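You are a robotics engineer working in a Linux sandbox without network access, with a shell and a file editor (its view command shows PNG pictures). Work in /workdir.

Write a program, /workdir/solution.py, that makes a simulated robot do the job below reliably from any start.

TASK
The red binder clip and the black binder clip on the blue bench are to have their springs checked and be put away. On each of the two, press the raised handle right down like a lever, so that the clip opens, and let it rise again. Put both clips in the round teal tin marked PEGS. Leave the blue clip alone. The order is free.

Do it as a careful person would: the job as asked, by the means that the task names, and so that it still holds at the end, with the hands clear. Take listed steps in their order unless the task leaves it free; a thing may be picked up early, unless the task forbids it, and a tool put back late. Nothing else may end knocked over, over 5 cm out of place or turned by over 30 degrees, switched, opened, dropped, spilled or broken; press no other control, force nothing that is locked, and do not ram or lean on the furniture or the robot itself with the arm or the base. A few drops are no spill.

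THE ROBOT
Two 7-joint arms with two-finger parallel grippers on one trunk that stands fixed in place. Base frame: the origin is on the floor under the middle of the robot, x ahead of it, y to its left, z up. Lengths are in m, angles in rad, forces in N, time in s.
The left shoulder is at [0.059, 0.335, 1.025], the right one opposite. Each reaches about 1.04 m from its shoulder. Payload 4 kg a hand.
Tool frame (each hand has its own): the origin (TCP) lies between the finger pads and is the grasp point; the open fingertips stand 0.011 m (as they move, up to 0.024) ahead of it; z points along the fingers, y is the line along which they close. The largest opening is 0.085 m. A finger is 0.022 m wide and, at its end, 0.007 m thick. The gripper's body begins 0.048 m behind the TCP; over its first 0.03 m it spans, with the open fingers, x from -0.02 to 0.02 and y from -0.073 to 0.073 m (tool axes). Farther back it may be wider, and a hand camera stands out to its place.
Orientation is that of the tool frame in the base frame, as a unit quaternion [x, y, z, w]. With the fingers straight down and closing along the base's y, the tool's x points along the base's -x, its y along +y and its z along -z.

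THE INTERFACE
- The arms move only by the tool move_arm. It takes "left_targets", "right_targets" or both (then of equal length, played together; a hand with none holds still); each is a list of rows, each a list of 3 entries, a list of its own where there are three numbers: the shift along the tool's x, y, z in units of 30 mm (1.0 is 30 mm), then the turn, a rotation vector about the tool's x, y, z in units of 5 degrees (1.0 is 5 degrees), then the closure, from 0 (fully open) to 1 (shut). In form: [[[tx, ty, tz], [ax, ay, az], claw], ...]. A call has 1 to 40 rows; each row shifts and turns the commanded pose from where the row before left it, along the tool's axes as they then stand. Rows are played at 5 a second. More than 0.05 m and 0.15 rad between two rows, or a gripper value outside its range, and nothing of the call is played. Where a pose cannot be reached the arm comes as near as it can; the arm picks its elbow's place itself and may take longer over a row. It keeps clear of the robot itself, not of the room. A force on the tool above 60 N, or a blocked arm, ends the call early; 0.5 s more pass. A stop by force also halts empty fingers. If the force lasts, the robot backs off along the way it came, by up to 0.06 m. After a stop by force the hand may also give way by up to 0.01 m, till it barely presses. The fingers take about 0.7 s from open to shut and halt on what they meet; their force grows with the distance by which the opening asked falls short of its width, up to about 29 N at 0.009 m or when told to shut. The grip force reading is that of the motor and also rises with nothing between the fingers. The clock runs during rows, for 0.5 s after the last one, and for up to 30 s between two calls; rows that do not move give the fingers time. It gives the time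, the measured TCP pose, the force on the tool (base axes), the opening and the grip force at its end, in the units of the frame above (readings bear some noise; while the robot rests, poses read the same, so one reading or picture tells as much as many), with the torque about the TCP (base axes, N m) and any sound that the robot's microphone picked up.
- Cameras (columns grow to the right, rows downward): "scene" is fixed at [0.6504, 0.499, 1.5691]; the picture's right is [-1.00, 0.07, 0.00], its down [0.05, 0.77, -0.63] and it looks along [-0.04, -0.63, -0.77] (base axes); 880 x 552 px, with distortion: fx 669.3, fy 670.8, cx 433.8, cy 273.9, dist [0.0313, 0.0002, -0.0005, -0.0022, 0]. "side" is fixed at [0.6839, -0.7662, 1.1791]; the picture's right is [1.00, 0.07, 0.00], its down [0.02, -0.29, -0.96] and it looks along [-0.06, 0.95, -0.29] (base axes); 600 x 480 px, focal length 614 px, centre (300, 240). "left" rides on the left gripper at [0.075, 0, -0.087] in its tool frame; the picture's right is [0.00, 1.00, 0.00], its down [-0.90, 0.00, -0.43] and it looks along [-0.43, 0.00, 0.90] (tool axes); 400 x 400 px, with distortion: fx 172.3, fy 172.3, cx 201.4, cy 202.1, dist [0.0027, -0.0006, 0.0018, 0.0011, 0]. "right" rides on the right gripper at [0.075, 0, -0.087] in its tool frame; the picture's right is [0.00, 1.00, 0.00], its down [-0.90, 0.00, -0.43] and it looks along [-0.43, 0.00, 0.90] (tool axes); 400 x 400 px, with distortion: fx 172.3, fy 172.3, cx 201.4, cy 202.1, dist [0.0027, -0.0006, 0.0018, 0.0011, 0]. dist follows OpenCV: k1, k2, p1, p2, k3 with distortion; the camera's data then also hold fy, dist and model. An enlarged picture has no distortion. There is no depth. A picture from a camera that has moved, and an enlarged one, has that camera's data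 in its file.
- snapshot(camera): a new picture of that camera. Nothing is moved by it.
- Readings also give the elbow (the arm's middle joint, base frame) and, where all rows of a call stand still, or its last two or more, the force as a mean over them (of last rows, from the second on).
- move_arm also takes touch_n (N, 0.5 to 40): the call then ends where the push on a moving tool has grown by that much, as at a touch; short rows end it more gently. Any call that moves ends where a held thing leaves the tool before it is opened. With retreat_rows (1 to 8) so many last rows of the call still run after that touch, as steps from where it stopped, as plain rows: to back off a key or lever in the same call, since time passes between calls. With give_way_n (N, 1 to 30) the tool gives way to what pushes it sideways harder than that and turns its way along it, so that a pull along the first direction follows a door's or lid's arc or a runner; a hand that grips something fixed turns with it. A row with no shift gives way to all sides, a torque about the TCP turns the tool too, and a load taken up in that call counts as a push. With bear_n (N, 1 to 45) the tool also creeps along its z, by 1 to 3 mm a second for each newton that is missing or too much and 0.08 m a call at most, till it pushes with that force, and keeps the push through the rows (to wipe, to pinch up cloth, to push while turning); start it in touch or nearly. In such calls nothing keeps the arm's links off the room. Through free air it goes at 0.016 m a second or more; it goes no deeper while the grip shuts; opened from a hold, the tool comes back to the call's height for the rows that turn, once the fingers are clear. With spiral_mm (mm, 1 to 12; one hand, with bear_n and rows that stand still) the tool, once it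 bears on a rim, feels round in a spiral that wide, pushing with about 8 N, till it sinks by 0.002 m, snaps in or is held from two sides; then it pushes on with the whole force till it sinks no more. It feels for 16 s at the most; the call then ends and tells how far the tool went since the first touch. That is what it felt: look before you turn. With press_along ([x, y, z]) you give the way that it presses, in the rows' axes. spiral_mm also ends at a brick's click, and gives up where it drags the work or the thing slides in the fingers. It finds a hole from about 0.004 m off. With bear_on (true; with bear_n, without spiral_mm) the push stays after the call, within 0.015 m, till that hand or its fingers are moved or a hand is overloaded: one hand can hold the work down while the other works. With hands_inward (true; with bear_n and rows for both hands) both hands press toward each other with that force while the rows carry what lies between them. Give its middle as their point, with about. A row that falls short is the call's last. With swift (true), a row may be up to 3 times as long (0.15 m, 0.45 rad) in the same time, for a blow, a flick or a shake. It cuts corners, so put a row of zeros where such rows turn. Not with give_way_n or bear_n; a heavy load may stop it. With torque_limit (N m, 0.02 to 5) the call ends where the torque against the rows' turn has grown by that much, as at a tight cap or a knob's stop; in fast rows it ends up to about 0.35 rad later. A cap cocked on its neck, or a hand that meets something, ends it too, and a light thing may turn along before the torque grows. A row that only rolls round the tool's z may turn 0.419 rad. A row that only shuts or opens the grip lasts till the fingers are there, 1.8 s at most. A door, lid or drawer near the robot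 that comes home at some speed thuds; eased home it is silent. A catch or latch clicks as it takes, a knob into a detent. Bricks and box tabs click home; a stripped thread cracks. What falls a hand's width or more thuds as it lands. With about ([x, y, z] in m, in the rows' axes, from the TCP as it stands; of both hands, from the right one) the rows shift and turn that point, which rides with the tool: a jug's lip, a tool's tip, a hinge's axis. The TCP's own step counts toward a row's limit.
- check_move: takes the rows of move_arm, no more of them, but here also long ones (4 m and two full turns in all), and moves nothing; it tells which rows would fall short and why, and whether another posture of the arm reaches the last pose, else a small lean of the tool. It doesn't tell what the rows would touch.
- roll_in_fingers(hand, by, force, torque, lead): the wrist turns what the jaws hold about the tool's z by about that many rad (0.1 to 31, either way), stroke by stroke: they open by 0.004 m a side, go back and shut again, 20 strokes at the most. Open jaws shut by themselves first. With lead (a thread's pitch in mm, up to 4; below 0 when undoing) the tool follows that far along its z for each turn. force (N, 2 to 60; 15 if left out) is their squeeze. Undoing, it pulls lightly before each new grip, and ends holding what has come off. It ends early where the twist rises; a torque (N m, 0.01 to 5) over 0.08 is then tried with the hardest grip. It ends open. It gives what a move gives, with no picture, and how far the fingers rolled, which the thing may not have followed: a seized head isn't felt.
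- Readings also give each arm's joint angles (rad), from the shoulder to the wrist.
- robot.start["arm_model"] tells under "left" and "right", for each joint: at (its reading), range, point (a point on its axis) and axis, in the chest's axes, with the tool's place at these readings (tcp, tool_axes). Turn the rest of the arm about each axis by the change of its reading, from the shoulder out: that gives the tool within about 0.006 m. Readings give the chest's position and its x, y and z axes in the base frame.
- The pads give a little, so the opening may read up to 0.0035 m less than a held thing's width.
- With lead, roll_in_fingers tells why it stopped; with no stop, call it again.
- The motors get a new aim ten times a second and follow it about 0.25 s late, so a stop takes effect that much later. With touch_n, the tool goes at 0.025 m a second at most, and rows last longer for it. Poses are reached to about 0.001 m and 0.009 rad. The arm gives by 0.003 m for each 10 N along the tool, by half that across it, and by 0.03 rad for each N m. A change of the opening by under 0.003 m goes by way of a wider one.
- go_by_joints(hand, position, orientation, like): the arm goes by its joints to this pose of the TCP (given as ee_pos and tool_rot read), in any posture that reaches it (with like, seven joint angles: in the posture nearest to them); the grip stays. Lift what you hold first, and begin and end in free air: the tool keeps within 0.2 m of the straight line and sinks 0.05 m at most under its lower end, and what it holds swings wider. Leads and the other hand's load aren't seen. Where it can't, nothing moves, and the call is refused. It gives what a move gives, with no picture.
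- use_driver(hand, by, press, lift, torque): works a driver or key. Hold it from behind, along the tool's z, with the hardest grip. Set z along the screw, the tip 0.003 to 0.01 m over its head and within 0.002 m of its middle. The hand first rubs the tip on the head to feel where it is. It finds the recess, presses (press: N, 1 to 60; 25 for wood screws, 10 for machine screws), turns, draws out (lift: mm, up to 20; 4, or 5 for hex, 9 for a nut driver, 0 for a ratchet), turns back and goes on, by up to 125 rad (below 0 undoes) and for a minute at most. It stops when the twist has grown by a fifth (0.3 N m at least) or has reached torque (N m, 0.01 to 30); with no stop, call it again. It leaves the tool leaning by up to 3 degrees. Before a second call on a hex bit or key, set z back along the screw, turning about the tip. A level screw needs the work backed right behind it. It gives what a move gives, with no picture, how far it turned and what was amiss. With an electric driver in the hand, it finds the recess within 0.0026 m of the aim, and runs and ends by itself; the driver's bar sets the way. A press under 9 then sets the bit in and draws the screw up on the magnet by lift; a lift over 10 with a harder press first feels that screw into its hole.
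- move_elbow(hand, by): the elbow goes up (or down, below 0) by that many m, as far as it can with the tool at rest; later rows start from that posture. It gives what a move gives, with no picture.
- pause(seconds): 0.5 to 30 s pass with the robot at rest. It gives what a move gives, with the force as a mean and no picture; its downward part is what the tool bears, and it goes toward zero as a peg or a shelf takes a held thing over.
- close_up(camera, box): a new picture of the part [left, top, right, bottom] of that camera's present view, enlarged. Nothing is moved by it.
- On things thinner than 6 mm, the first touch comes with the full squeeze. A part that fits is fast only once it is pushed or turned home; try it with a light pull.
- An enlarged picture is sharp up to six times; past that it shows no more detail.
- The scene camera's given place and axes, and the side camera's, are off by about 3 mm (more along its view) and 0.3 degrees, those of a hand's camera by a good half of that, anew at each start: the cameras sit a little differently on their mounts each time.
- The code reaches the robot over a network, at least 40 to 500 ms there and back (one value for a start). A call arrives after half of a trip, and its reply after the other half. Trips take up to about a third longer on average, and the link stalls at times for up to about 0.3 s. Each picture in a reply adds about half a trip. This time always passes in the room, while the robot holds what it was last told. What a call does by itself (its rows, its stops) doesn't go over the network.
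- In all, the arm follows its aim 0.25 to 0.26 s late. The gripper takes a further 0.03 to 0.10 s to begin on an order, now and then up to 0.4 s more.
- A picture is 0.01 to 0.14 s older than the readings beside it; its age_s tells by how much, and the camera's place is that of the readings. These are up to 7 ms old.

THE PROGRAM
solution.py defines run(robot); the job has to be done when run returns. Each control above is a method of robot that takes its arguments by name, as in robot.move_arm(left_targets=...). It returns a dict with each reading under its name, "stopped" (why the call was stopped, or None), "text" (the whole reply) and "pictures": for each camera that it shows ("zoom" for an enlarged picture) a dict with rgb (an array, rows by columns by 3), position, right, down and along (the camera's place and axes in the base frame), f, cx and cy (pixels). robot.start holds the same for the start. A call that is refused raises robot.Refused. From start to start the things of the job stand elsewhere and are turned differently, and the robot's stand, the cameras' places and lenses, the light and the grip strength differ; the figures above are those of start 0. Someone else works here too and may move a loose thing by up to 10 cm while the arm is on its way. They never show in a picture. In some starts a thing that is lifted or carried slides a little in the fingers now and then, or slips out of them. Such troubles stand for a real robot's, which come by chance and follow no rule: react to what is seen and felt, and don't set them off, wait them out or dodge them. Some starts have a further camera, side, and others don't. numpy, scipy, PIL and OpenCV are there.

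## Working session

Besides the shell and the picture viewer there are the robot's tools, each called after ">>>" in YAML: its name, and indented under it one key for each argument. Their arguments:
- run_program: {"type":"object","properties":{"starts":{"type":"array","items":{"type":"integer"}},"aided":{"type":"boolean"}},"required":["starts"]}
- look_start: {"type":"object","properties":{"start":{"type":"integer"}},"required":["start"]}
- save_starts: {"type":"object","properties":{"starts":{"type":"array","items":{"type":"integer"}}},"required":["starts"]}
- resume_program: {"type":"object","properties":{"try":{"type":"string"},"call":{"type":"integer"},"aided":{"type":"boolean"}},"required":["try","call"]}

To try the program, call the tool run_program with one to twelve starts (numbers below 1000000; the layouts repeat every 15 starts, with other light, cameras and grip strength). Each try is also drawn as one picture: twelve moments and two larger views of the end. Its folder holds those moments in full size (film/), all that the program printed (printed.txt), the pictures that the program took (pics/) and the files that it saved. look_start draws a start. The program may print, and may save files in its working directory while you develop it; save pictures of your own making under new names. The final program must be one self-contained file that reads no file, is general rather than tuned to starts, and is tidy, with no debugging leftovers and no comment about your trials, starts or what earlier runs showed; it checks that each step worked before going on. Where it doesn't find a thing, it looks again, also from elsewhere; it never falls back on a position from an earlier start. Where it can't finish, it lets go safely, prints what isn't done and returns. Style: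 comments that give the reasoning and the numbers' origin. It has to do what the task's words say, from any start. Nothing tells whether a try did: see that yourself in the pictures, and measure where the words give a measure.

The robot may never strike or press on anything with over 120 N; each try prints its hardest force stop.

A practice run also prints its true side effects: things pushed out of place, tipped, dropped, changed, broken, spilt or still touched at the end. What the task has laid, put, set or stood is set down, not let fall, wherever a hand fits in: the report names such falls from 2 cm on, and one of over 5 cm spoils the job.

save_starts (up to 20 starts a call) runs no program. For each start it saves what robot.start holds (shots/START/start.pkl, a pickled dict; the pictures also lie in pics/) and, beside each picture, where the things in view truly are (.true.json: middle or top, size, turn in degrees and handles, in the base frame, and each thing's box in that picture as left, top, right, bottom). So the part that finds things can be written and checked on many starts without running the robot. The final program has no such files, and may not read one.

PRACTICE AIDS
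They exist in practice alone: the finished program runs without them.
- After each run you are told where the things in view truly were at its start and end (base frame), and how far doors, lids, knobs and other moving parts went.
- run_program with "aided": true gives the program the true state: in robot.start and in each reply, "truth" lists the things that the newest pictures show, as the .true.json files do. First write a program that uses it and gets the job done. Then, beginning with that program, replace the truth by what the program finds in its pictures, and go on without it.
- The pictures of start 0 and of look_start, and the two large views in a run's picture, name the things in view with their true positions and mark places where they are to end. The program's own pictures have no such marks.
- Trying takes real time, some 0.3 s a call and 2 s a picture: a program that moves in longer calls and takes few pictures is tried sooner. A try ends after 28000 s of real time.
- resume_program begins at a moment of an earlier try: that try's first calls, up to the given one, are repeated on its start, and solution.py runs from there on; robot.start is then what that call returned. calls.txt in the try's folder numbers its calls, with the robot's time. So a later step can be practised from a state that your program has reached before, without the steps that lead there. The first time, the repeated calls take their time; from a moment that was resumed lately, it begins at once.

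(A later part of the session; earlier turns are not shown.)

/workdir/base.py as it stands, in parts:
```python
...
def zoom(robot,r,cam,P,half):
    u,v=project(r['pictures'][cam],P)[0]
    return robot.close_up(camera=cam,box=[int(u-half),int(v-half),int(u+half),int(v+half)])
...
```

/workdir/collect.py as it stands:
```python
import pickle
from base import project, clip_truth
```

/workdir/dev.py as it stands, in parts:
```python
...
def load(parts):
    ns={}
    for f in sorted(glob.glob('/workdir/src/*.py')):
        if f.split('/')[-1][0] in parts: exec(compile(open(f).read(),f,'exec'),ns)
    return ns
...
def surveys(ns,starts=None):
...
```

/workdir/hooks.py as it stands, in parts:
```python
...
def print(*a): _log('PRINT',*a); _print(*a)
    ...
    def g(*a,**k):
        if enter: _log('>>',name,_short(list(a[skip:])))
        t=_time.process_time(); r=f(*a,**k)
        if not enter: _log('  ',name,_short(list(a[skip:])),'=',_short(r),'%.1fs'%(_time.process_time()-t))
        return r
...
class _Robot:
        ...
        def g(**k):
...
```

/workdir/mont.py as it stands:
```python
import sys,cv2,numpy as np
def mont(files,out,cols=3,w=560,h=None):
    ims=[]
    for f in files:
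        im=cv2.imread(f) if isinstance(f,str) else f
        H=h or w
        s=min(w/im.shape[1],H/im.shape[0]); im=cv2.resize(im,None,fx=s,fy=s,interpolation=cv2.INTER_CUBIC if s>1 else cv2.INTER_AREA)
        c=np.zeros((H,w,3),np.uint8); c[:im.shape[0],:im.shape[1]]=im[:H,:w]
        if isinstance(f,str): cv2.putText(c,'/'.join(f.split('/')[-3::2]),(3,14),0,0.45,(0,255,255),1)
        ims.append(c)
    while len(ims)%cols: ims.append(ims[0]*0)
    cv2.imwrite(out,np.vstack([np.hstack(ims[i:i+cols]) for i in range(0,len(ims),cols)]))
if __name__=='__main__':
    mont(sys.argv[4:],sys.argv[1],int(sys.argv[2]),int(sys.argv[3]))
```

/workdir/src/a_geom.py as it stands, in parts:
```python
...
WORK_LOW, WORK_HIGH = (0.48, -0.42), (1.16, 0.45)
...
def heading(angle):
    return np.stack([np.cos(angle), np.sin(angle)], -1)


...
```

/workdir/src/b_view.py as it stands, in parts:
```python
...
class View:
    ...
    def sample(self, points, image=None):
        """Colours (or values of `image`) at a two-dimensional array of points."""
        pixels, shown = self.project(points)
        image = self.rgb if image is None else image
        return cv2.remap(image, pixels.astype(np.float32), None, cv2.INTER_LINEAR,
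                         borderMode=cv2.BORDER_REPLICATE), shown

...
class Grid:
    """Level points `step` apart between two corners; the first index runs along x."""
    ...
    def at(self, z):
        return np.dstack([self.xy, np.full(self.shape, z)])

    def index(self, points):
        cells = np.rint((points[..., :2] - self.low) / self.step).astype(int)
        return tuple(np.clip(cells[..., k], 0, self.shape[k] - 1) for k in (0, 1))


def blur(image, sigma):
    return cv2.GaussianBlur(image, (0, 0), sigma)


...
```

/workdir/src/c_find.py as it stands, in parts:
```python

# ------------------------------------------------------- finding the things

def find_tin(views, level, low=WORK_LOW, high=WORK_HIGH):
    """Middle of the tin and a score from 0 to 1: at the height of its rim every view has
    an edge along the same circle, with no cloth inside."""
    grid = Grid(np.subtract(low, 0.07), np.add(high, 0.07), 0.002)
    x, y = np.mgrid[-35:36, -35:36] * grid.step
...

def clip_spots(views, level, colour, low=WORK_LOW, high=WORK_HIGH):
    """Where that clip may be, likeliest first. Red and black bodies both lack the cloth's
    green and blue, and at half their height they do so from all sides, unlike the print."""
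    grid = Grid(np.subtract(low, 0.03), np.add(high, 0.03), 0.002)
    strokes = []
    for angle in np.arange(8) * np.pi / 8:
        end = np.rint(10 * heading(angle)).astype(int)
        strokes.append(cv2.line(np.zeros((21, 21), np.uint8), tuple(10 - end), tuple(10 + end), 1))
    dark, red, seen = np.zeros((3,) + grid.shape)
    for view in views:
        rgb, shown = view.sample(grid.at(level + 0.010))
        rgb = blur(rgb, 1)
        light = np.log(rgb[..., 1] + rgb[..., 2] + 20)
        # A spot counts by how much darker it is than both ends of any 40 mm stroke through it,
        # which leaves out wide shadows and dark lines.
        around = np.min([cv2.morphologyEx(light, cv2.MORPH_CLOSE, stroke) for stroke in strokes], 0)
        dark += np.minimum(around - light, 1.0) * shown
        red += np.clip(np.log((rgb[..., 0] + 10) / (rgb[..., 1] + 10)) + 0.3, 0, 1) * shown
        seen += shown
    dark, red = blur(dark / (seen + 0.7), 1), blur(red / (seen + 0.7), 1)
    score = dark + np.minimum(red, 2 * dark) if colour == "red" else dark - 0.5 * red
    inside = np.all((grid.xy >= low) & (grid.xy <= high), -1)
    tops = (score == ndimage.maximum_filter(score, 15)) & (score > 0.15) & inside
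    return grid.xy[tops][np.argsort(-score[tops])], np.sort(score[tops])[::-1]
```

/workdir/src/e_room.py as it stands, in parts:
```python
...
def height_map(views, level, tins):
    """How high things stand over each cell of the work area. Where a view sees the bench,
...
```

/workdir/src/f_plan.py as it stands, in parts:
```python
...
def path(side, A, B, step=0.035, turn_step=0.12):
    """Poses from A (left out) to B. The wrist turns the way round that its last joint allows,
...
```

```bash
cd /workdir; python3 -c "
import json;d=json.load(open('shots/3/pics/000_scene.true.json'));print(d.keys())
L=[v for v in d.values() if isinstance(v,list) and v and isinstance(v[0],dict)][0]
for t in L:
  if 'clip' in t['name']: print(t)"; grep -n "def run" -A45 collect.py | head -80; head -c 400 runs/013_start18/pics/053_zoom.json
```

```text
dict_keys(['time_s', 'things'])
{'name': 'red binder clip handle', 'centre': [0.758, 0.211, 0.772], 'moves': 'turns', 'axis': [0.0, 0.0, -1.0], 'pivot': [0.759, 0.212, 0.772], 'now': -0.0, 'shut_open': [0.0, 32.0], 'box': [506, 310, 518, 328]}
{'name': 'black binder clip handle', 'centre': [0.766, -0.081, 0.772], 'moves': 'turns', 'axis': [0.0, 0.0, -1.0], 'pivot': [0.767, -0.081, 0.772], 'now': -0.0, 'shut_open': [0.0, 32.0], 'box': [400, 392, 423, 400]}
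{'name': 'binder clip', 'centre': [0.768, 0.21, 0.772], 'size': [0.041, 0.019, 0.025], 'yaw': -102.0, 'tilt': 0, 'foot_top_z': [0.76, 0.785], 'box': [507, 312, 526, 328]}
{'name': 'binder clip', 'centre': [0.774, -0.089, 0.772], 'size': [0.041, 0.019, 0.025], 'yaw': -138.0, 'tilt': 0, 'foot_top_z': [0.76, 0.785], 'box': [400, 394, 424, 409]}
{'name': 'blue binder clip handle', 'centre': [0.644, -0.001, 0.772], 'moves': 'turns', 'axis': [0.0, 0.0, -1.0], 'pivot': [0.645, 0.0, 0.772], 'now': -0.0, 'shut_open': [0.0, 32.0], 'box': [384, 337, 394, 358]}
{'name': 'binder clip', 'centre': [0.654, -0.001, 0.772], 'size': [0.041, 0.019, 0.025], 'yaw': -90.0, 'tilt': 0, 'foot_top_z': [0.76, 0.785], 'box': [385, 340, 404, 358]}
{"position": [0.7869, 0.2009, 1.0997], "right": [-0.181, -0.9834, -0.0067], "down": [-0.9466, 0.1724, 0.2726], "along": [-0.2669, 0.0557, -0.9621], "f": 1043.1, "cx": 208.9, "cy": 418.9, "age_s": 0.037}
```

```bash
cd /workdir; cat >> dev.py <<'E'
def pic(f):
    import json,cv2
    d=json.load(open(f.replace('.png','.json'))); d['rgb']=cv2.imread(f)[:,:,::-1]; return d
def layout_truth(s):
    import json
    out={}; things=[t for f in glob.glob('/workdir/shots/%d/pics/*.true.json'%(s%15)) for t in json.load(open(f))['things']]
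    for t in things:
        if 'clip handle' in t['name']:
            bs=[b for b in things if b['name']=='binder clip' and np.hypot(*np.subtract(b['centre'],t['centre'])[:2])<0.02]
            if bs:
                b=bs[0]; y=np.radians(b['yaw']); R=np.array([[np.cos(y),-np.sin(y)],[np.sin(y),np.cos(y)]])
                out[t['name'].split()[0]]=(np.array(b['centre'][:2])+R@[0.0066,-0.0032],y)
        if t['name']=='peg tin': out['tin']=(np.array(t['centre'][:2]),0)
    return out
def run_survey(ns,d):
    import os
    cf=d+'/cal.pkl'; V=ns['View']
    z,mounts=pickle.load(open(cf,'rb')) if os.path.exists(cf) else (None,{k:np.zeros(6) for k in ('left','right','scene')})
    fs=[f for f in sorted(glob.glob(d+'/pics/*.png')) if '/000_' not in f]
    n=[k for k,f in enumerate(fs) if 'zoom' in f][0]
    views=[V(c,pic(f),mounts[c]) for f in fs[:n] for c in [f.split('_')[-1][:-4]]]
    if z is None:
        z=ns['calibrate'](views,mounts,0.76); pickle.dump((z,mounts),open(cf,'wb'))
    return z,mounts,views
def all_surveys(ns,pattern='0[1-9][0-9]'):
    import os
    for s,D,z,mounts,views in surveys(ns): yield '010_start%d'%s,s,z,mounts,views
    for d in sorted(glob.glob('/workdir/runs/%s_start*'%pattern)):
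        if os.path.exists(d+'/log.txt') and glob.glob(d+'/pics/*zoom.png') and d.split('/')[-1]>'012':
            yield (d.split('/')[-1],int(d.split('start')[1]))+run_survey(ns,d)
E
cat > t_blue.py <<'E'
from dev import *
ns=load('abcd'); globals().update(ns)
for name,s,z,mounts,views in all_surveys(ns):
    tr=layout_truth(s); o=''
    for c in ('red','black','blue'):
        P,S=clip_spots(views,z,c)
        d=np.linalg.norm(P-tr[c][0],axis=1); k=d.argmin() if d.min()<0.015 else -1
        oth=[S[j] for j in range(len(P)) if min(np.linalg.norm(P[j]-tr[q][0]) for q in ('red','black','blue'))>0.025]
        o+=' | %s rank %d %.2f (other %.2f) d%.0f'%(c,k,S[k],oth[0],1000*d.min())
    print(name,'%.4f'%z,o)
E
python3 t_blue.py
```

```text
010_start15 0.7612  | red rank 0 1.47 (other 0.60) d3 | black rank 0 0.76 (other 0.51) d4 | blue rank 1 0.66 (other 0.51) d5
010_start18 0.7591  | red rank 0 0.90 (other 0.80) d4 | black rank 0 0.74 (other 0.71) d3 | blue rank 29 0.23 (other 0.71) d12
010_start22 0.7622  | red rank 0 1.22 (other 0.75) d3 | black rank 0 0.73 (other 0.52) d2 | blue rank 1 0.61 (other 0.52) d6
010_start23 0.7605  | red rank 0 1.30 (other 0.74) d1 | black rank 0 0.85 (other 0.74) d6 | blue rank 3 0.51 (other 0.74) d6Traceback (most recent call last):
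  File "/workdir/t_blue.py", line 8, in <module>
    oth=[S[j] for j in range(len(P)) if min(np.linalg.norm(P[j]-tr[q][0]) for q in ('red','black','blue'))>0.025]
                                        ~~~^^^^^^^^^^^^^^^^^^^^^^^^^^^^^^^^^^^^^^^^^^^^^^^^^^^^^^^^^^^^^^^
  File "/workdir/t_blue.py", line 8, in <genexpr>
    oth=[S[j] for j in range(len(P)) if min(np.linalg.norm(P[j]-tr[q][0]) for q in ('red','black','blue'))>0.025]
                                                                ~~^^^
KeyError: 'blue'
```

```bash
cd /workdir; python3 - <<'E'
import re
s=open('dev.py').read()
s=s.replace("""        if t['name']=='peg tin': out['tin']""","""        ref={'lid':(0.79,0.192),'stiffener bottle':(0.79,0.192),'pin tin':(0.73,0.318),'ribbon roll':(0.662,0.228),'black fabric weight':(0.612,0.29),'nozzle cap':(0.765,0.25),'floral fabric piece':(0.711,-0.474)}
        if t['name'] in ref: out['blue']=(np.array(t['centre'][:2])-ref[t['name']]+[0.604-0.0032,-0.051-0.0066],-np.pi/2)
        if t['name']=='peg tin': out['tin']""")
open('dev.py','w').write(s)
E
python3 -c "
from dev import *
for s in range(15): print(s,{k:(np.round(v[0],3).tolist(),round(np.degrees(v[1]))) for k,v in layout_truth(s).items()})"; python3 t_blue.py
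```

```text
0 {'red': ([0.73, 0.171], 149), 'black': ([0.65, -0.1], -141), 'tin': ([0.841, -0.037], 0), 'blue': ([0.601, -0.008], -90)}
1 {'red': ([0.645, 0.132], 100), 'black': ([0.669, -0.193], 43), 'tin': ([0.914, 0.055], 0), 'blue': ([0.601, -0.058], -90)}
2 {'red': ([0.839, 0.121], -24), 'black': ([0.779, -0.067], 116), 'tin': ([0.652, -0.109], 0), 'blue': ([0.601, -0.008], -90)}
3 {'red': ([0.763, 0.204], -102), 'black': ([0.767, -0.091], -138), 'tin': ([0.982, 0.103], 0), 'blue': ([0.651, -0.008], -90)}
4 {'red': ([0.712, 0.008], 12), 'black': ([0.659, -0.146], 115), 'tin': ([0.848, -0.016], 0), 'blue': ([0.601, -0.058], -90)}
5 {'red': ([0.704, 0.085], -162), 'black': ([0.72, -0.04], -106), 'tin': ([0.856, -0.074], 0), 'blue': ([0.651, -0.008], -90)}
6 {'red': ([0.81, 0.153], 67), 'black': ([0.732, -0.144], -104), 'tin': ([0.827, -0.02], 0), 'blue': ([0.651, -0.008], -90)}
7 {'red': ([0.773, 0.236], 155), 'black': ([0.68, -0.052], -38), 'tin': ([0.723, 0.079], 0), 'blue': ([0.601, 0.042], -90)}
8 {'red': ([0.718, 0.147], -35), 'black': ([0.707, -0.118], 137), 'tin': ([0.848, -0.042], 0), 'blue': ([0.651, -0.008], -90)}
9 {'red': ([0.83, 0.119], -112), 'black': ([0.749, -0.081], 121), 'tin': ([0.871, -0.04], 0), 'blue': ([0.601, -0.008], -90)}
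10 {'red': ([0.772, 0.154], -151), 'black': ([0.74, -0.094], 41), 'tin': ([0.916, 0.096], 0), 'blue': ([0.651, -0.008], -90)}
11 {'red': ([0.717, 0.243], -96), 'black': ([0.728, -0.084], 87), 'tin': ([0.815, 0.024], 0), 'blue': ([0.651, 0.043], -90)}
12 {'red': ([0.891, 0.063], -174), 'black': ([0.896, -0.151], 103), 'tin': ([0.951, -0.045], 0), 'blue': ([0.701, -0.058], -90)}
13 {'red': ([0.687, -0.018], 54), 'black': ([0.699, -0.2], -112), 'tin': ([0.85, -0.138], 0), 'blue': ([0.601, -0.058], -90)}
14 {'red': ([0.761, 0.005], -5), 'black': ([0.762, -0.107], -89), 'tin': ([0.954, -0.029], 0), 'blue': ([0.701, -0.058], -90)}
010_start15 0.7612  | red rank 0 1.47 (other 0.60) d3 | black rank 0 0.76 (other 0.51) d4 | blue rank 1 0.66 (other 0.51) d6
010_start18 0.7591  | red rank 0 0.90 (other 0.80) d4 | black rank 0 0.74 (other 0.71) d3 | blue rank 29 0.23 (other 0.71) d12
010_start22 0.7622  | red rank 0 1.22 (other 0.75) d3 | black rank 0 0.73 (other 0.52) d2 | blue rank 1 0.61 (other 0.52) d6
010_start23 0.7605  | red rank 0 1.30 (other 0.74) d1 | black rank 0 0.85 (other 0.74) d6 | blue rank 3 0.51 (other 0.74) d6
010_start25 0.7633  | red rank 0 1.45 (other 0.62) d1 | black rank 0 0.85 (other 0.44) d3 | blue rank 1 0.69 (other 0.44) d4
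010_start26 0.7599  | red rank 0 1.38 (other 0.63) d5 | black rank 0 0.83 (other 0.54) d3 | blue rank 1 0.67 (other 0.54) d5
010_start27 0.7589  | red rank 0 1.29 (other 0.64) d1 | black rank 2 0.62 (other 0.64) d5 | blue rank 0 0.73 (other 0.64) d6
010_start29 0.7594  | red rank 0 1.24 (other 0.58) d1 | black rank 0 0.86 (other 0.58) d5 | blue rank 1 0.61 (other 0.58) d8
012_start16 0.7604  | red rank 0 1.28 (other 0.64) d2 | black rank 0 0.79 (other 0.48) d2 | blue rank 1 0.67 (other 0.48) d6
013_start18 0.7601  | red rank 0 0.94 (other 0.80) d2 | black rank 0 0.78 (other 0.60) d1 | blue rank 35 0.23 (other 0.60) d12
013_start22 0.7616  | red rank 0 1.24 (other 0.71) d3 | black rank 0 0.74 (other 0.46) d0 | blue rank 1 0.59 (other 0.46) d6
013_start27 0.7590  | red rank 0 1.29 (other 0.61) d1 | black rank 1 0.64 (other 0.61) d7 | blue rank 0 0.72 (other 0.61) d6
013_start29 0.7605  | red rank 0 1.26 (other 0.67) d1 | black rank 0 0.85 (other 0.67) d5 | blue rank 2 0.62 (other 0.67) d8
```

```bash
cd /workdir; cat > t_x.py <<'E'
from dev import *
from mont import mont
ns=load('abcd'); globals().update(ns)
ims=[]
for name,s,z,mounts,views in all_surveys(ns):
    if name not in ('013_start18','013_start27','010_start23'): continue
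    c=layout_truth(s)['blue'][0]; g=Grid(c-0.05,c+0.05,0.001); n=0
    for v in views:
        rgb,sh=v.sample(g.at(z+0.01))
        if sh.mean()>0.9 and n<8: ims.append(rgb.astype(np.uint8)[:,:,::-1]); n+=1
    while len(ims)%8: ims.append(ims[0]*0)
mont(ims,'pics/m1.png',8,160)
E
python3 t_x.py
```

```text
(no output)
```

View /workdir/pics/m1.png

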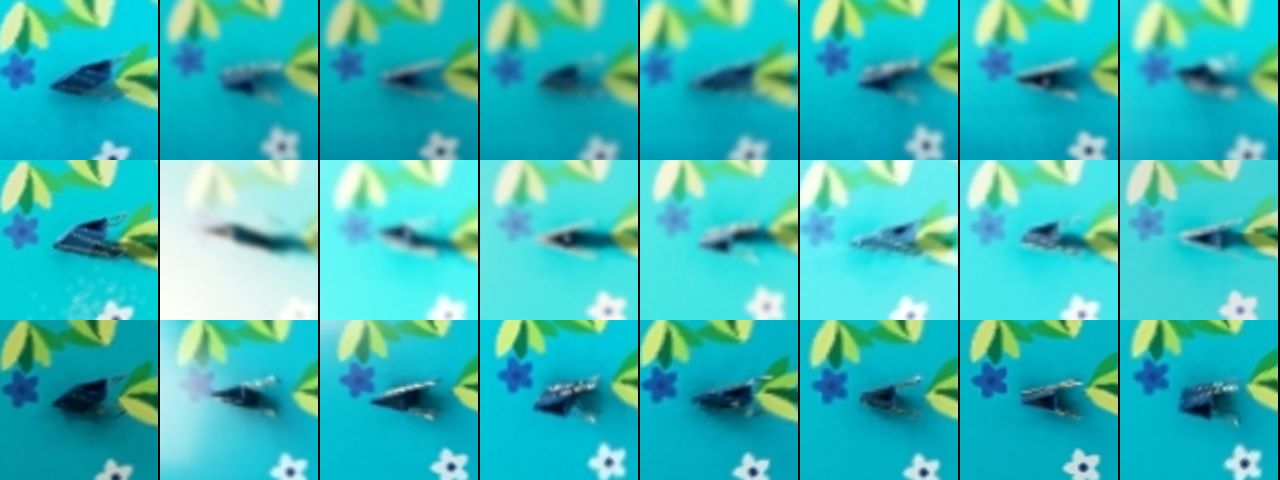

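```bash
cd /workdir; cat > t_par.py <<'E'
from dev import *
from mont import mont
import warnings; warnings.simplefilter('ignore')
ns=load('abcd'); globals().update(ns)
def relief(views,level,low=WORK_LOW,high=WORK_HIGH):
    grid=Grid(np.subtract(low,0.03),np.add(high,0.03),0.002)
    A=[];S=[]
    for v in views:
        rgb,shown=v.sample(grid.at(level))
        L=np.log(rgb[...,1]+rgb[...,2]+20)
        h=blur(L,1)-cv2.medianBlur((L*40).astype(np.uint8),21)/40
        A.append(h); S.append(ndimage.minimum_filter(shown,7))
    A=np.array(A,np.float32); S=np.array(S)
    M=np.nan_to_num(np.nanmedian(np.where(S,A,np.nan),0))
    hi,lo=ndimage.maximum_filter(M,3),ndimage.minimum_filter(M,3)
    E=[]
    for h,s in zip(A,S):
        g=np.clip(blur(h*M*s,15)/(blur(M*M*s,15)+1e-4),0.4,2)
        r=np.maximum(np.maximum(h/g-hi,lo-h/g),0)
        E.append(np.where(s,blur(r,3),np.nan))
    R=np.nan_to_num(np.nanmedian(E,0))
    return grid,R,np.sqrt(blur(M*M,15))
ims=[]
for name,s,z,mounts,views in all_surveys(ns):
    t=time.time(); grid,R,C=relief(views,z); t=time.time()-t; tr=layout_truth(s)
    o=' '.join('%s %.3f'%(c,ndimage.maximum_filter(R,7)[grid.index(tr[c][0])]) for c in ('red','black','blue'))
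    print(name,o,'median %.4f'%np.median(R),'%.1fs'%t)
    if name in ('013_start18','013_start27','010_start23','013_start22'):
        im=cv2.cvtColor(np.clip(R*4000,0,255).astype(np.uint8),cv2.COLOR_GRAY2BGR)
        for c in ('red','black','blue'):
            i,j=grid.index(tr[c][0]); cv2.circle(im,(int(j),int(i)),16,(0,0,255),1)
        ims.append(im)
mont(ims,'pics/m1.png',2,600,480)
E
python3 t_par.py
```

```text
010_start15 red 0.095 black 0.127 blue 0.054 median 0.0039 1.2s
010_start18 red 0.032 black 0.078 blue 0.086 median 0.0050 0.9s
010_start22 red 0.087 black 0.125 blue 0.038 median 0.0041 0.8s
010_start23 red 0.076 black 0.102 blue 0.061 median 0.0044 0.9s
010_start25 red 0.065 black 0.088 blue 0.109 median 0.0045 0.8s
010_start26 red 0.063 black 0.104 blue 0.099 median 0.0048 0.9s
010_start27 red 0.074 black 0.100 blue 0.091 median 0.0053 0.9s
010_start29 red 0.098 black 0.116 blue 0.090 median 0.0055 0.9s
012_start16 red 0.093 black 0.118 blue 0.072 median 0.0042 1.0s
013_start18 red 0.032 black 0.096 blue 0.083 median 0.0049 0.9s
013_start22 red 0.083 black 0.139 blue 0.033 median 0.0041 0.9s
013_start27 red 0.077 black 0.129 blue 0.086 median 0.0051 1.1s
013_start29 red 0.107 black 0.112 blue 0.106 median 0.0057 0.9s
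```

View /workdir/pics/m1.png

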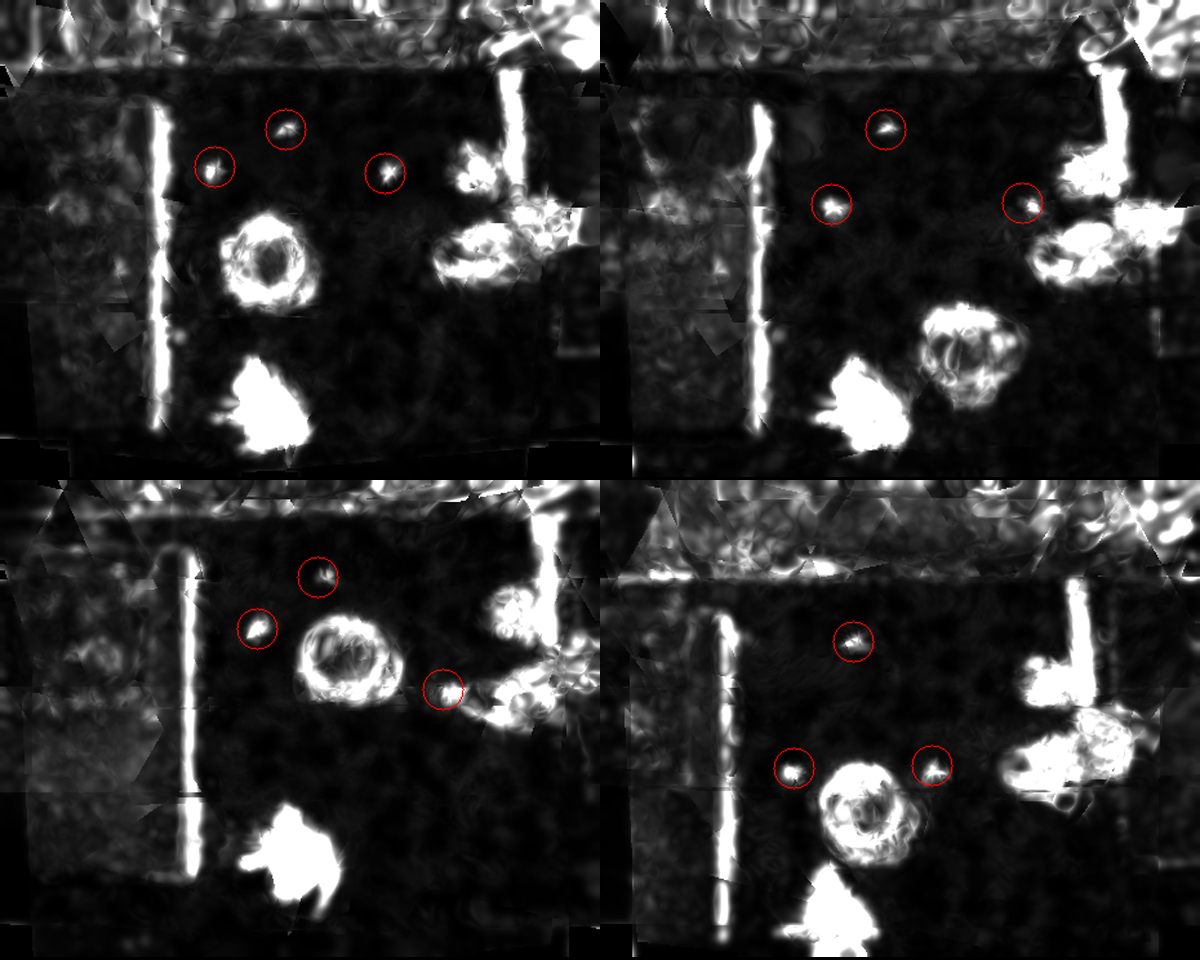

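```bash
cd /workdir; cat > t_par.py <<'E'
from dev import *
from mont import mont
ns=load('abcd'); globals().update(ns)
def med(values,seen):
    count=seen.sum(0)
    ordered=np.sort(np.where(seen,values,np.inf),0)
    mid=(np.take_along_axis(ordered,(count[None]-1)//2,0)+np.take_along_axis(ordered,count[None]//2,0))[0]/2
    return np.where(count>0,mid,0).astype(np.float32)
def relief(views,level,grid,ch):
    A=[];S=[]
    for v in views:
        rgb,shown=v.sample(grid.at(level))
        L=np.log(ch(rgb))
        A.append(blur(L,1)-cv2.medianBlur((L*40).astype(np.uint8),21)/40); S.append(ndimage.minimum_filter(shown,7))
    A=np.array(A,np.float32); S=np.array(S)
    M=med(A,S)
    hi,lo=ndimage.maximum_filter(M,3),ndimage.minimum_filter(M,3)
    E=[]
    for h,s in zip(A,S):
        g=np.clip(blur(h*M*s,15)/(blur(M*M*s,15)+1e-4),0.4,2)
        E.append(blur(np.maximum(np.maximum(h/g-hi,lo-h/g),0),3))
    return med(np.array(E),S)
def strokes(n): return [cv2.line(np.zeros((2*n+1,)*2,np.uint8),tuple(n-e),tuple(n+e),1) for a in np.arange(8)*np.pi/8 for e in [np.rint(n*heading(a)).astype(int)]]
def tophat(im,n): return im-np.max([cv2.morphologyEx(im,cv2.MORPH_OPEN,s) for s in strokes(n)],0)
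grid=Grid(np.subtract(WORK_LOW,0.03),np.add(WORK_HIGH,0.03),0.002)
out={}
for name,s,z,mounts,views in all_surveys(ns):
    R1=relief(views,z,grid,lambda c:c[...,1]+c[...,2]+20); R2=relief(views,z,grid,lambda c:c[...,0]+40)
    dark,seen=np.zeros((2,)+grid.shape)
    for v in views:
        rgb,sh=v.sample(grid.at(z+0.01)); rgb=blur(rgb,1)
        dark+=np.minimum(tophat(-np.log(rgb[...,1]+rgb[...,2]+20),10),1)*sh; seen+=sh
    out[name]=(s,R1,R2,blur(dark/(seen+0.7),1))
pickle.dump(out,open('par.pkl','wb'))
E
python3 t_par.py; cat > t_par2.py <<'E'
from dev import *
ns=load('abcd'); globals().update(ns)
src=open('t_par.py').read(); exec(src[src.index('def strokes'):src.index('out={}')])
out=pickle.load(open('par.pkl','rb'))
inside=np.all((grid.xy>=WORK_LOW)&(grid.xy<=WORK_HIGH),-1)
V={'R1':lambda a,b,d:tophat(np.log(a+0.01),14),
 'R1+R2':lambda a,b,d:tophat(np.log(a+b+0.02),14),
 'R1+R2 n18':lambda a,b,d:tophat(np.log(a+b+0.02),18),
 'R1+d':lambda a,b,d:ndimage.maximum_filter(tophat(np.log(a+0.01),14),7)+d,
 'R1+2d':lambda a,b,d:ndimage.maximum_filter(tophat(np.log(a+0.01),14),7)+2*d,
 'R1+R2+d':lambda a,b,d:ndimage.maximum_filter(tophat(np.log(a+b+0.02),14),7)+d,
 'R1+R2+d18':lambda a,b,d:ndimage.maximum_filter(tophat(np.log(a+b+0.02),18),7)+d}
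for k,f in V.items():
    o=[]
    for name,(s,a,b,d) in out.items():
        sc=f(a,b,d); tr=layout_truth(s)
        tops=(sc==ndimage.maximum_filter(sc,21))&inside; P=grid.xy[tops];S=sc[tops]
        D=np.array([np.linalg.norm(P-tr[c][0],axis=1) for c in ('red','black','blue')])
        tin=np.linalg.norm(P-tr['tin'][0],axis=1)<0.065
        o.append([min(S[x.argmin()] for x in D),S[(D.min(0)>0.03)&~tin].max(),1000*D.min(1).max()])
    o=np.array(o); print(k,'| true',np.round(o[:,0],1),'other',np.round(o[:,1],1),'d',o[:,2].max().round())
E
python3 t_par2.py
```

```text
R1 | true [1.6 1.8 1.4 1.7 1.8 1.8 1.7 1.9 1.7 1.9 1.6 1.7 2. ] other [1.6 1.6 1.8 1.6 1.9 1.6 1.3 1.4 1.6 1.6 1.8 1.3 1.5] d 28.0
R1+R2 | true [1.2 1.3 0.7 1.4 1.3 1.7 1.5 1.3 1.4 1.4 0.6 1.5 1.3] other [2.4 1.4 2.6 1.7 1.6 2.1 1.2 1.2 2.1 1.4 1.5 1.2 1.5] d 20.0
R1+R2 n18 | true [1.5 1.6 0.8 1.9 1.5 1.8 1.9 1.7 1.6 1.6 1.  1.9 1.8] other [2.4 1.4 2.6 1.7 1.7 2.2 1.3 1.2 2.1 1.4 1.5 1.3 1.5] d 26.0
R1+d | true [2.3 2.2 1.9 2.2 2.5 2.6 2.3 2.4 2.4 2.1 2.1 2.4 2.6] other [1.7 2.2 1.9 2.  1.9 2.3 1.7 1.7 1.9 2.2 1.8 1.7 1.9] d 21.0
R1+2d | true [3.  2.4 2.4 2.7 3.2 3.3 3.  3.  3.1 2.4 2.5 3.2 3.2] other [2.2 2.8 2.3 2.5 2.3 2.5 2.2 2.2 2.4 2.7 2.2 2.2 2.3] d 21.0
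R1+R2+d | true [2.  1.5 1.3 2.  2.  2.5 2.2 1.9 2.1 1.7 1.2 2.2 1.8] other [2.4 2.  2.6 1.8 1.7 2.2 1.6 1.7 2.1 2.  1.5 1.6 1.7] d 13.0
R1+R2+d18 | true [2.3 2.  1.6 2.4 2.2 2.6 2.6 2.3 2.3 2.1 1.6 2.6 2.4] other [2.5 2.  2.6 1.8 1.7 2.8 1.7 1.7 2.1 2.  1.6 1.8 1.8] d 13.0
```

```bash
cd /workdir; cat > t_par2.py <<'E'
from dev import *
ns=load('abcd'); globals().update(ns)
src=open('t_par.py').read(); exec(src[src.index('def strokes'):src.index('out={}')])
out=pickle.load(open('par.pkl','rb'))
inside=np.all((grid.xy>=WORK_LOW)&(grid.xy<=WORK_HIGH),-1)
def flat(a,t=0.015,s=12): return blur((a<t).astype(np.float32),s)
V={'R1+d':lambda a,b,d:ndimage.maximum_filter(tophat(np.log(a+0.01),14),9)+d,
 'R1+d+flat':lambda a,b,d:ndimage.maximum_filter(tophat(np.log(a+0.01),14),9)+d+flat(a),
 'R1+d+2flat':lambda a,b,d:ndimage.maximum_filter(tophat(np.log(a+0.01),14),9)+d+2*flat(a),
 'R1+d+2flat20':lambda a,b,d:ndimage.maximum_filter(tophat(np.log(a+0.01),14),9)+d+2*flat(a,0.015,20),
 'R1+2d+2flat':lambda a,b,d:ndimage.maximum_filter(tophat(np.log(a+0.01),14),9)+2*d+2*flat(a),
 'R1+2d+3flat':lambda a,b,d:ndimage.maximum_filter(tophat(np.log(a+0.01),14),11)+2*d+3*flat(a,0.015,20)}
for k,f in V.items():
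    o=[];W=[]
    for name,(s,a,b,d) in out.items():
        sc=f(a,b,d); tr=layout_truth(s)
        tops=(sc==ndimage.maximum_filter(sc,21))&inside; P=grid.xy[tops];S=sc[tops]
        D=np.array([np.linalg.norm(P-tr[c][0],axis=1) for c in ('red','black','blue')])
        tin=np.linalg.norm(P-tr['tin'][0],axis=1)<0.065; m=(D.min(0)>0.03)&~tin
        o.append([min(S[x.argmin()] for x in D),S[m].max(),1000*D.min(1).max()]); W.append(P[m][S[m].argmax()].round(2).tolist())
    o=np.array(o); print(k,'| true',np.round(o[:,0],1),'\n   other',np.round(o[:,1],1),'d',o[:,2].round())
    if k=='R1+2d+3flat':print(W)
E
python3 t_par2.py
```

```text
R1+d | true [2.3 2.2 1.9 2.2 2.5 2.6 2.3 2.5 2.4 2.2 2.1 2.5 2.6] 
   other [1.7 2.2 1.9 2.  1.9 2.3 1.7 1.7 1.9 2.2 1.9 1.7 1.9] d [ 7. 12. 19.  6.  5.  9.  9.  5.  7. 12. 21.  9.  4.]
R1+d+flat | true [3.1 3.  2.4 3.1 3.4 3.4 3.1 3.3 3.2 3.  2.6 3.2 3.5] 
   other [2.6 2.4 2.2 2.2 2.5 3.3 2.1 2.  2.3 2.4 2.5 1.9 2.1] d [ 7. 12. 11.  6.  5.  9.  9.  5.  7. 12. 21.  9.  4.]
R1+d+2flat | true [4.  3.9 3.  3.9 4.3 4.3 3.8 4.1 4.  3.9 3.1 4.  4.3] 
   other [3.5 2.6 3.  3.1 3.2 4.2 2.9 2.9 3.1 3.3 3.2 2.7 2.7] d [ 7. 12. 11.  6.  5.  9.  9.  5.  7. 12. 19.  9.  4.]
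R1+d+2flat20 | true [4.2 3.9 3.3 4.1 4.4 4.4 4.  4.3 4.1 4.  3.5 4.2 4.4] 
   other [3.6 3.  3.7 3.1 3.2 4.3 2.8 2.8 3.2 3.1 3.1 2.7 2.8] d [ 7. 12. 11.  6.  5.  9.  9.  5.  7. 12. 21.  9.  4.]
R1+2d+2flat | true [4.7 4.1 3.5 4.4 5.  5.  4.5 4.7 4.7 4.1 3.6 4.7 4.9] 
   other [3.6 3.2 3.  3.3 3.2 4.3 3.  3.  3.1 3.2 3.3 2.8 2.8] d [ 7. 12. 11.  6.  4.  9.  9.  5.  7. 12. 19.  9.  4.]
R1+2d+3flat | true [5.8 5.2 4.5 5.5 6.1 6.  5.6 5.8 5.7 5.2 4.7 5.7 6. ] 
   other [4.6 4.  4.7 4.4 3.8 5.3 3.9 3.8 4.1 4.1 4.  3.8 3.7] d [ 7. 12. 11.  6.  4.  7.  9.  6.  7. 12. 17.  9.  6.]
[[1.14, -0.38], [0.71, 0.28], [1.15, 0.36], [1.13, 0.37], [0.53, 0.31], [1.16, -0.35], [0.75, -0.41], [0.75, -0.41], [1.12, 0.43], [0.71, 0.28], [1.16, 0.01], [0.67, 0.09], [1.07, 0.38]]
```

```bash
cd /workdir; cp -r src src_v1; python3 - <<'E'
s=open('src/c_find.py').read()
s=s[:s.index('def clip_spots')]+'''def median_of(values, seen):
    """The median over the first axis, of the values that were seen."""
    ordered, count = np.sort(np.where(seen, values, np.inf), 0), seen.sum(0, keepdims=True)
    middle = np.take_along_axis(ordered, (count - 1) // 2, 0) + np.take_along_axis(ordered, count // 2, 0)
    return np.where(count > 0, middle / 2, 0)[0].astype(np.float32)


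def lightness(rgb):
    """Red, black and dark blue things all lack the cloth's green and blue."""
    return np.log(rgb[..., 1] + rgb[..., 2] + 20)


def relief(views, level, grid):
    """How much the views differ at the height of the bench: print and shadows look the same
    from everywhere (under FLAT), whatever stands on the bench does not."""
    details, seen = [], []
    for view in views:
        rgb, shown = view.sample(grid.at(level))
        light = lightness(rgb)
        details.append(blur(light, 1) - cv2.medianBlur((40 * light).astype(np.uint8), 21).astype(np.float32) / 40)
        seen.append(ndimage.minimum_filter(shown, 7))
    common = median_of(np.array(details), np.array(seen))
    # A view may be one cell off, and glare may flatten its contrast.
    high, low = ndimage.maximum_filter(common, 3), ndimage.minimum_filter(common, 3)
    differences = []
    for detail, shown in zip(details, seen):
        gain = blur(detail * common * shown, 15) / (blur(common * common * shown, 15) + 1e-4)
        detail = detail / gain.clip(0.4, 2)
        differences.append(blur(np.maximum(detail - high, low - detail).clip(0), 3))
    return median_of(np.array(differences), np.array(seen))


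def isolated(image, half):
    """By how much a spot exceeds every straight stroke through it, `half` cells to each side."""
    ends = np.rint(half * heading(np.arange(8) * np.pi / 8)).astype(int)
    strokes = [cv2.line(np.zeros((2 * half + 1,) * 2, np.uint8), tuple(half - end), tuple(half + end), 1)
               for end in ends]
    return image - np.max([cv2.morphologyEx(image, cv2.MORPH_OPEN, stroke) for stroke in strokes], 0)


def clip_spots(views, level, grid, rough):
    """Where clips may be, likeliest first: small things that stand by themselves in the
    relief `rough`, with flat bench around, and are dark at half a clip's height."""
    dark, seen = np.zeros((2,) + grid.shape)
    for view in views:
        rgb, shown = view.sample(grid.at(level + 0.010))
        dark += np.minimum(isolated(-lightness(blur(rgb, 1)), 10), 1) * shown
        seen += shown
    score = (ndimage.maximum_filter(isolated(np.log(rough + 0.01), 14), 9) + 2 * blur(dark / (seen + 0.7), 1)
             + 2 * blur((rough < FLAT).astype(np.float32), 12))
    inside = np.all((grid.xy >= WORK_LOW) & (grid.xy <= WORK_HIGH), -1)
    tops = (score == ndimage.maximum_filter(score, 21)) & inside
    return grid.xy[tops][np.argsort(-score[tops])]
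'''
s=s.replace('''finding the things

''','''finding the things

FLAT = 0.015              # the bare cloth's relief is about 0.005, a clip's 0.03 to 0.13


''')
open('src/c_find.py','w').write(s)
E
cat > t_blue.py <<'E'
from dev import *
from mont import mont
ns=load('abcde'); globals().update(ns)
ims=[]
for name,s,z,mounts,views in all_surveys(ns):
    tr=layout_truth(s); o=''
    grid=Grid(np.subtract(WORK_LOW,0.03),np.add(WORK_HIGH,0.03),0.002)
    t=time.time(); R=relief(views,z,grid); P=clip_spots(views,z,grid,R); t=time.time()-t
    for c in ('red','black','blue'):
        d=np.linalg.norm(P-tr[c][0],axis=1); o+=' | %s rank %d d%.0f'%(c,d.argmin(),1000*d.min())
    print(name,'%.4f'%z,o,'%.1fs'%t)
    if name in ('013_start18','013_start27','010_start23','013_start22'):
        g,H=height_map(views,z,[tr['tin'][0]])
        im=cv2.applyColorMap(np.clip(H/0.19*255,0,255).astype(np.uint8),cv2.COLORMAP_JET); im[H==0]=0
        im[(H==0)&(R[grid.index(g.xy)]>0.025)]=128
        ims.append(cv2.resize(im,None,fx=2.7,fy=2.7,interpolation=cv2.INTER_NEAREST))
mont(ims,'pics/m1.png',2,590,460)
E
python3 t_blue.py
```

```text
010_start15 0.7612  | red rank 1 d7 | black rank 0 d4 | blue rank 2 d6 1.8s
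010_start18 0.7591  | red rank 1 d8 | black rank 0 d3 | blue rank 2 d12 1.6s
010_start22 0.7622  | red rank 2 d11 | black rank 0 d2 | blue rank 1 d6 1.3s
010_start23 0.7605  | red rank 1 d6 | black rank 0 d5 | blue rank 2 d6 1.4s
010_start25 0.7633  | red rank 2 d2 | black rank 0 d2 | blue rank 1 d4 1.6s
010_start26 0.7599  | red rank 1 d9 | black rank 0 d3 | blue rank 2 d5 1.3s
010_start27 0.7589  | red rank 2 d9 | black rank 1 d3 | blue rank 0 d8 1.4s
010_start29 0.7594  | red rank 1 d4 | black rank 0 d5 | blue rank 2 d4 1.4s
012_start16 0.7604  | red rank 0 d7 | black rank 1 d3 | blue rank 2 d6 1.8s
013_start18 0.7601  | red rank 1 d12 | black rank 0 d1 | blue rank 2 d10 1.4s
013_start22 0.7616  | red rank 2 d19 | black rank 0 d0 | blue rank 1 d8 1.4s
013_start27 0.7590  | red rank 2 d9 | black rank 0 d4 | blue rank 1 d8 1.5s
013_start29 0.7605  | red rank 2 d4 | black rank 0 d3 | blue rank 1 d4 1.7s
```

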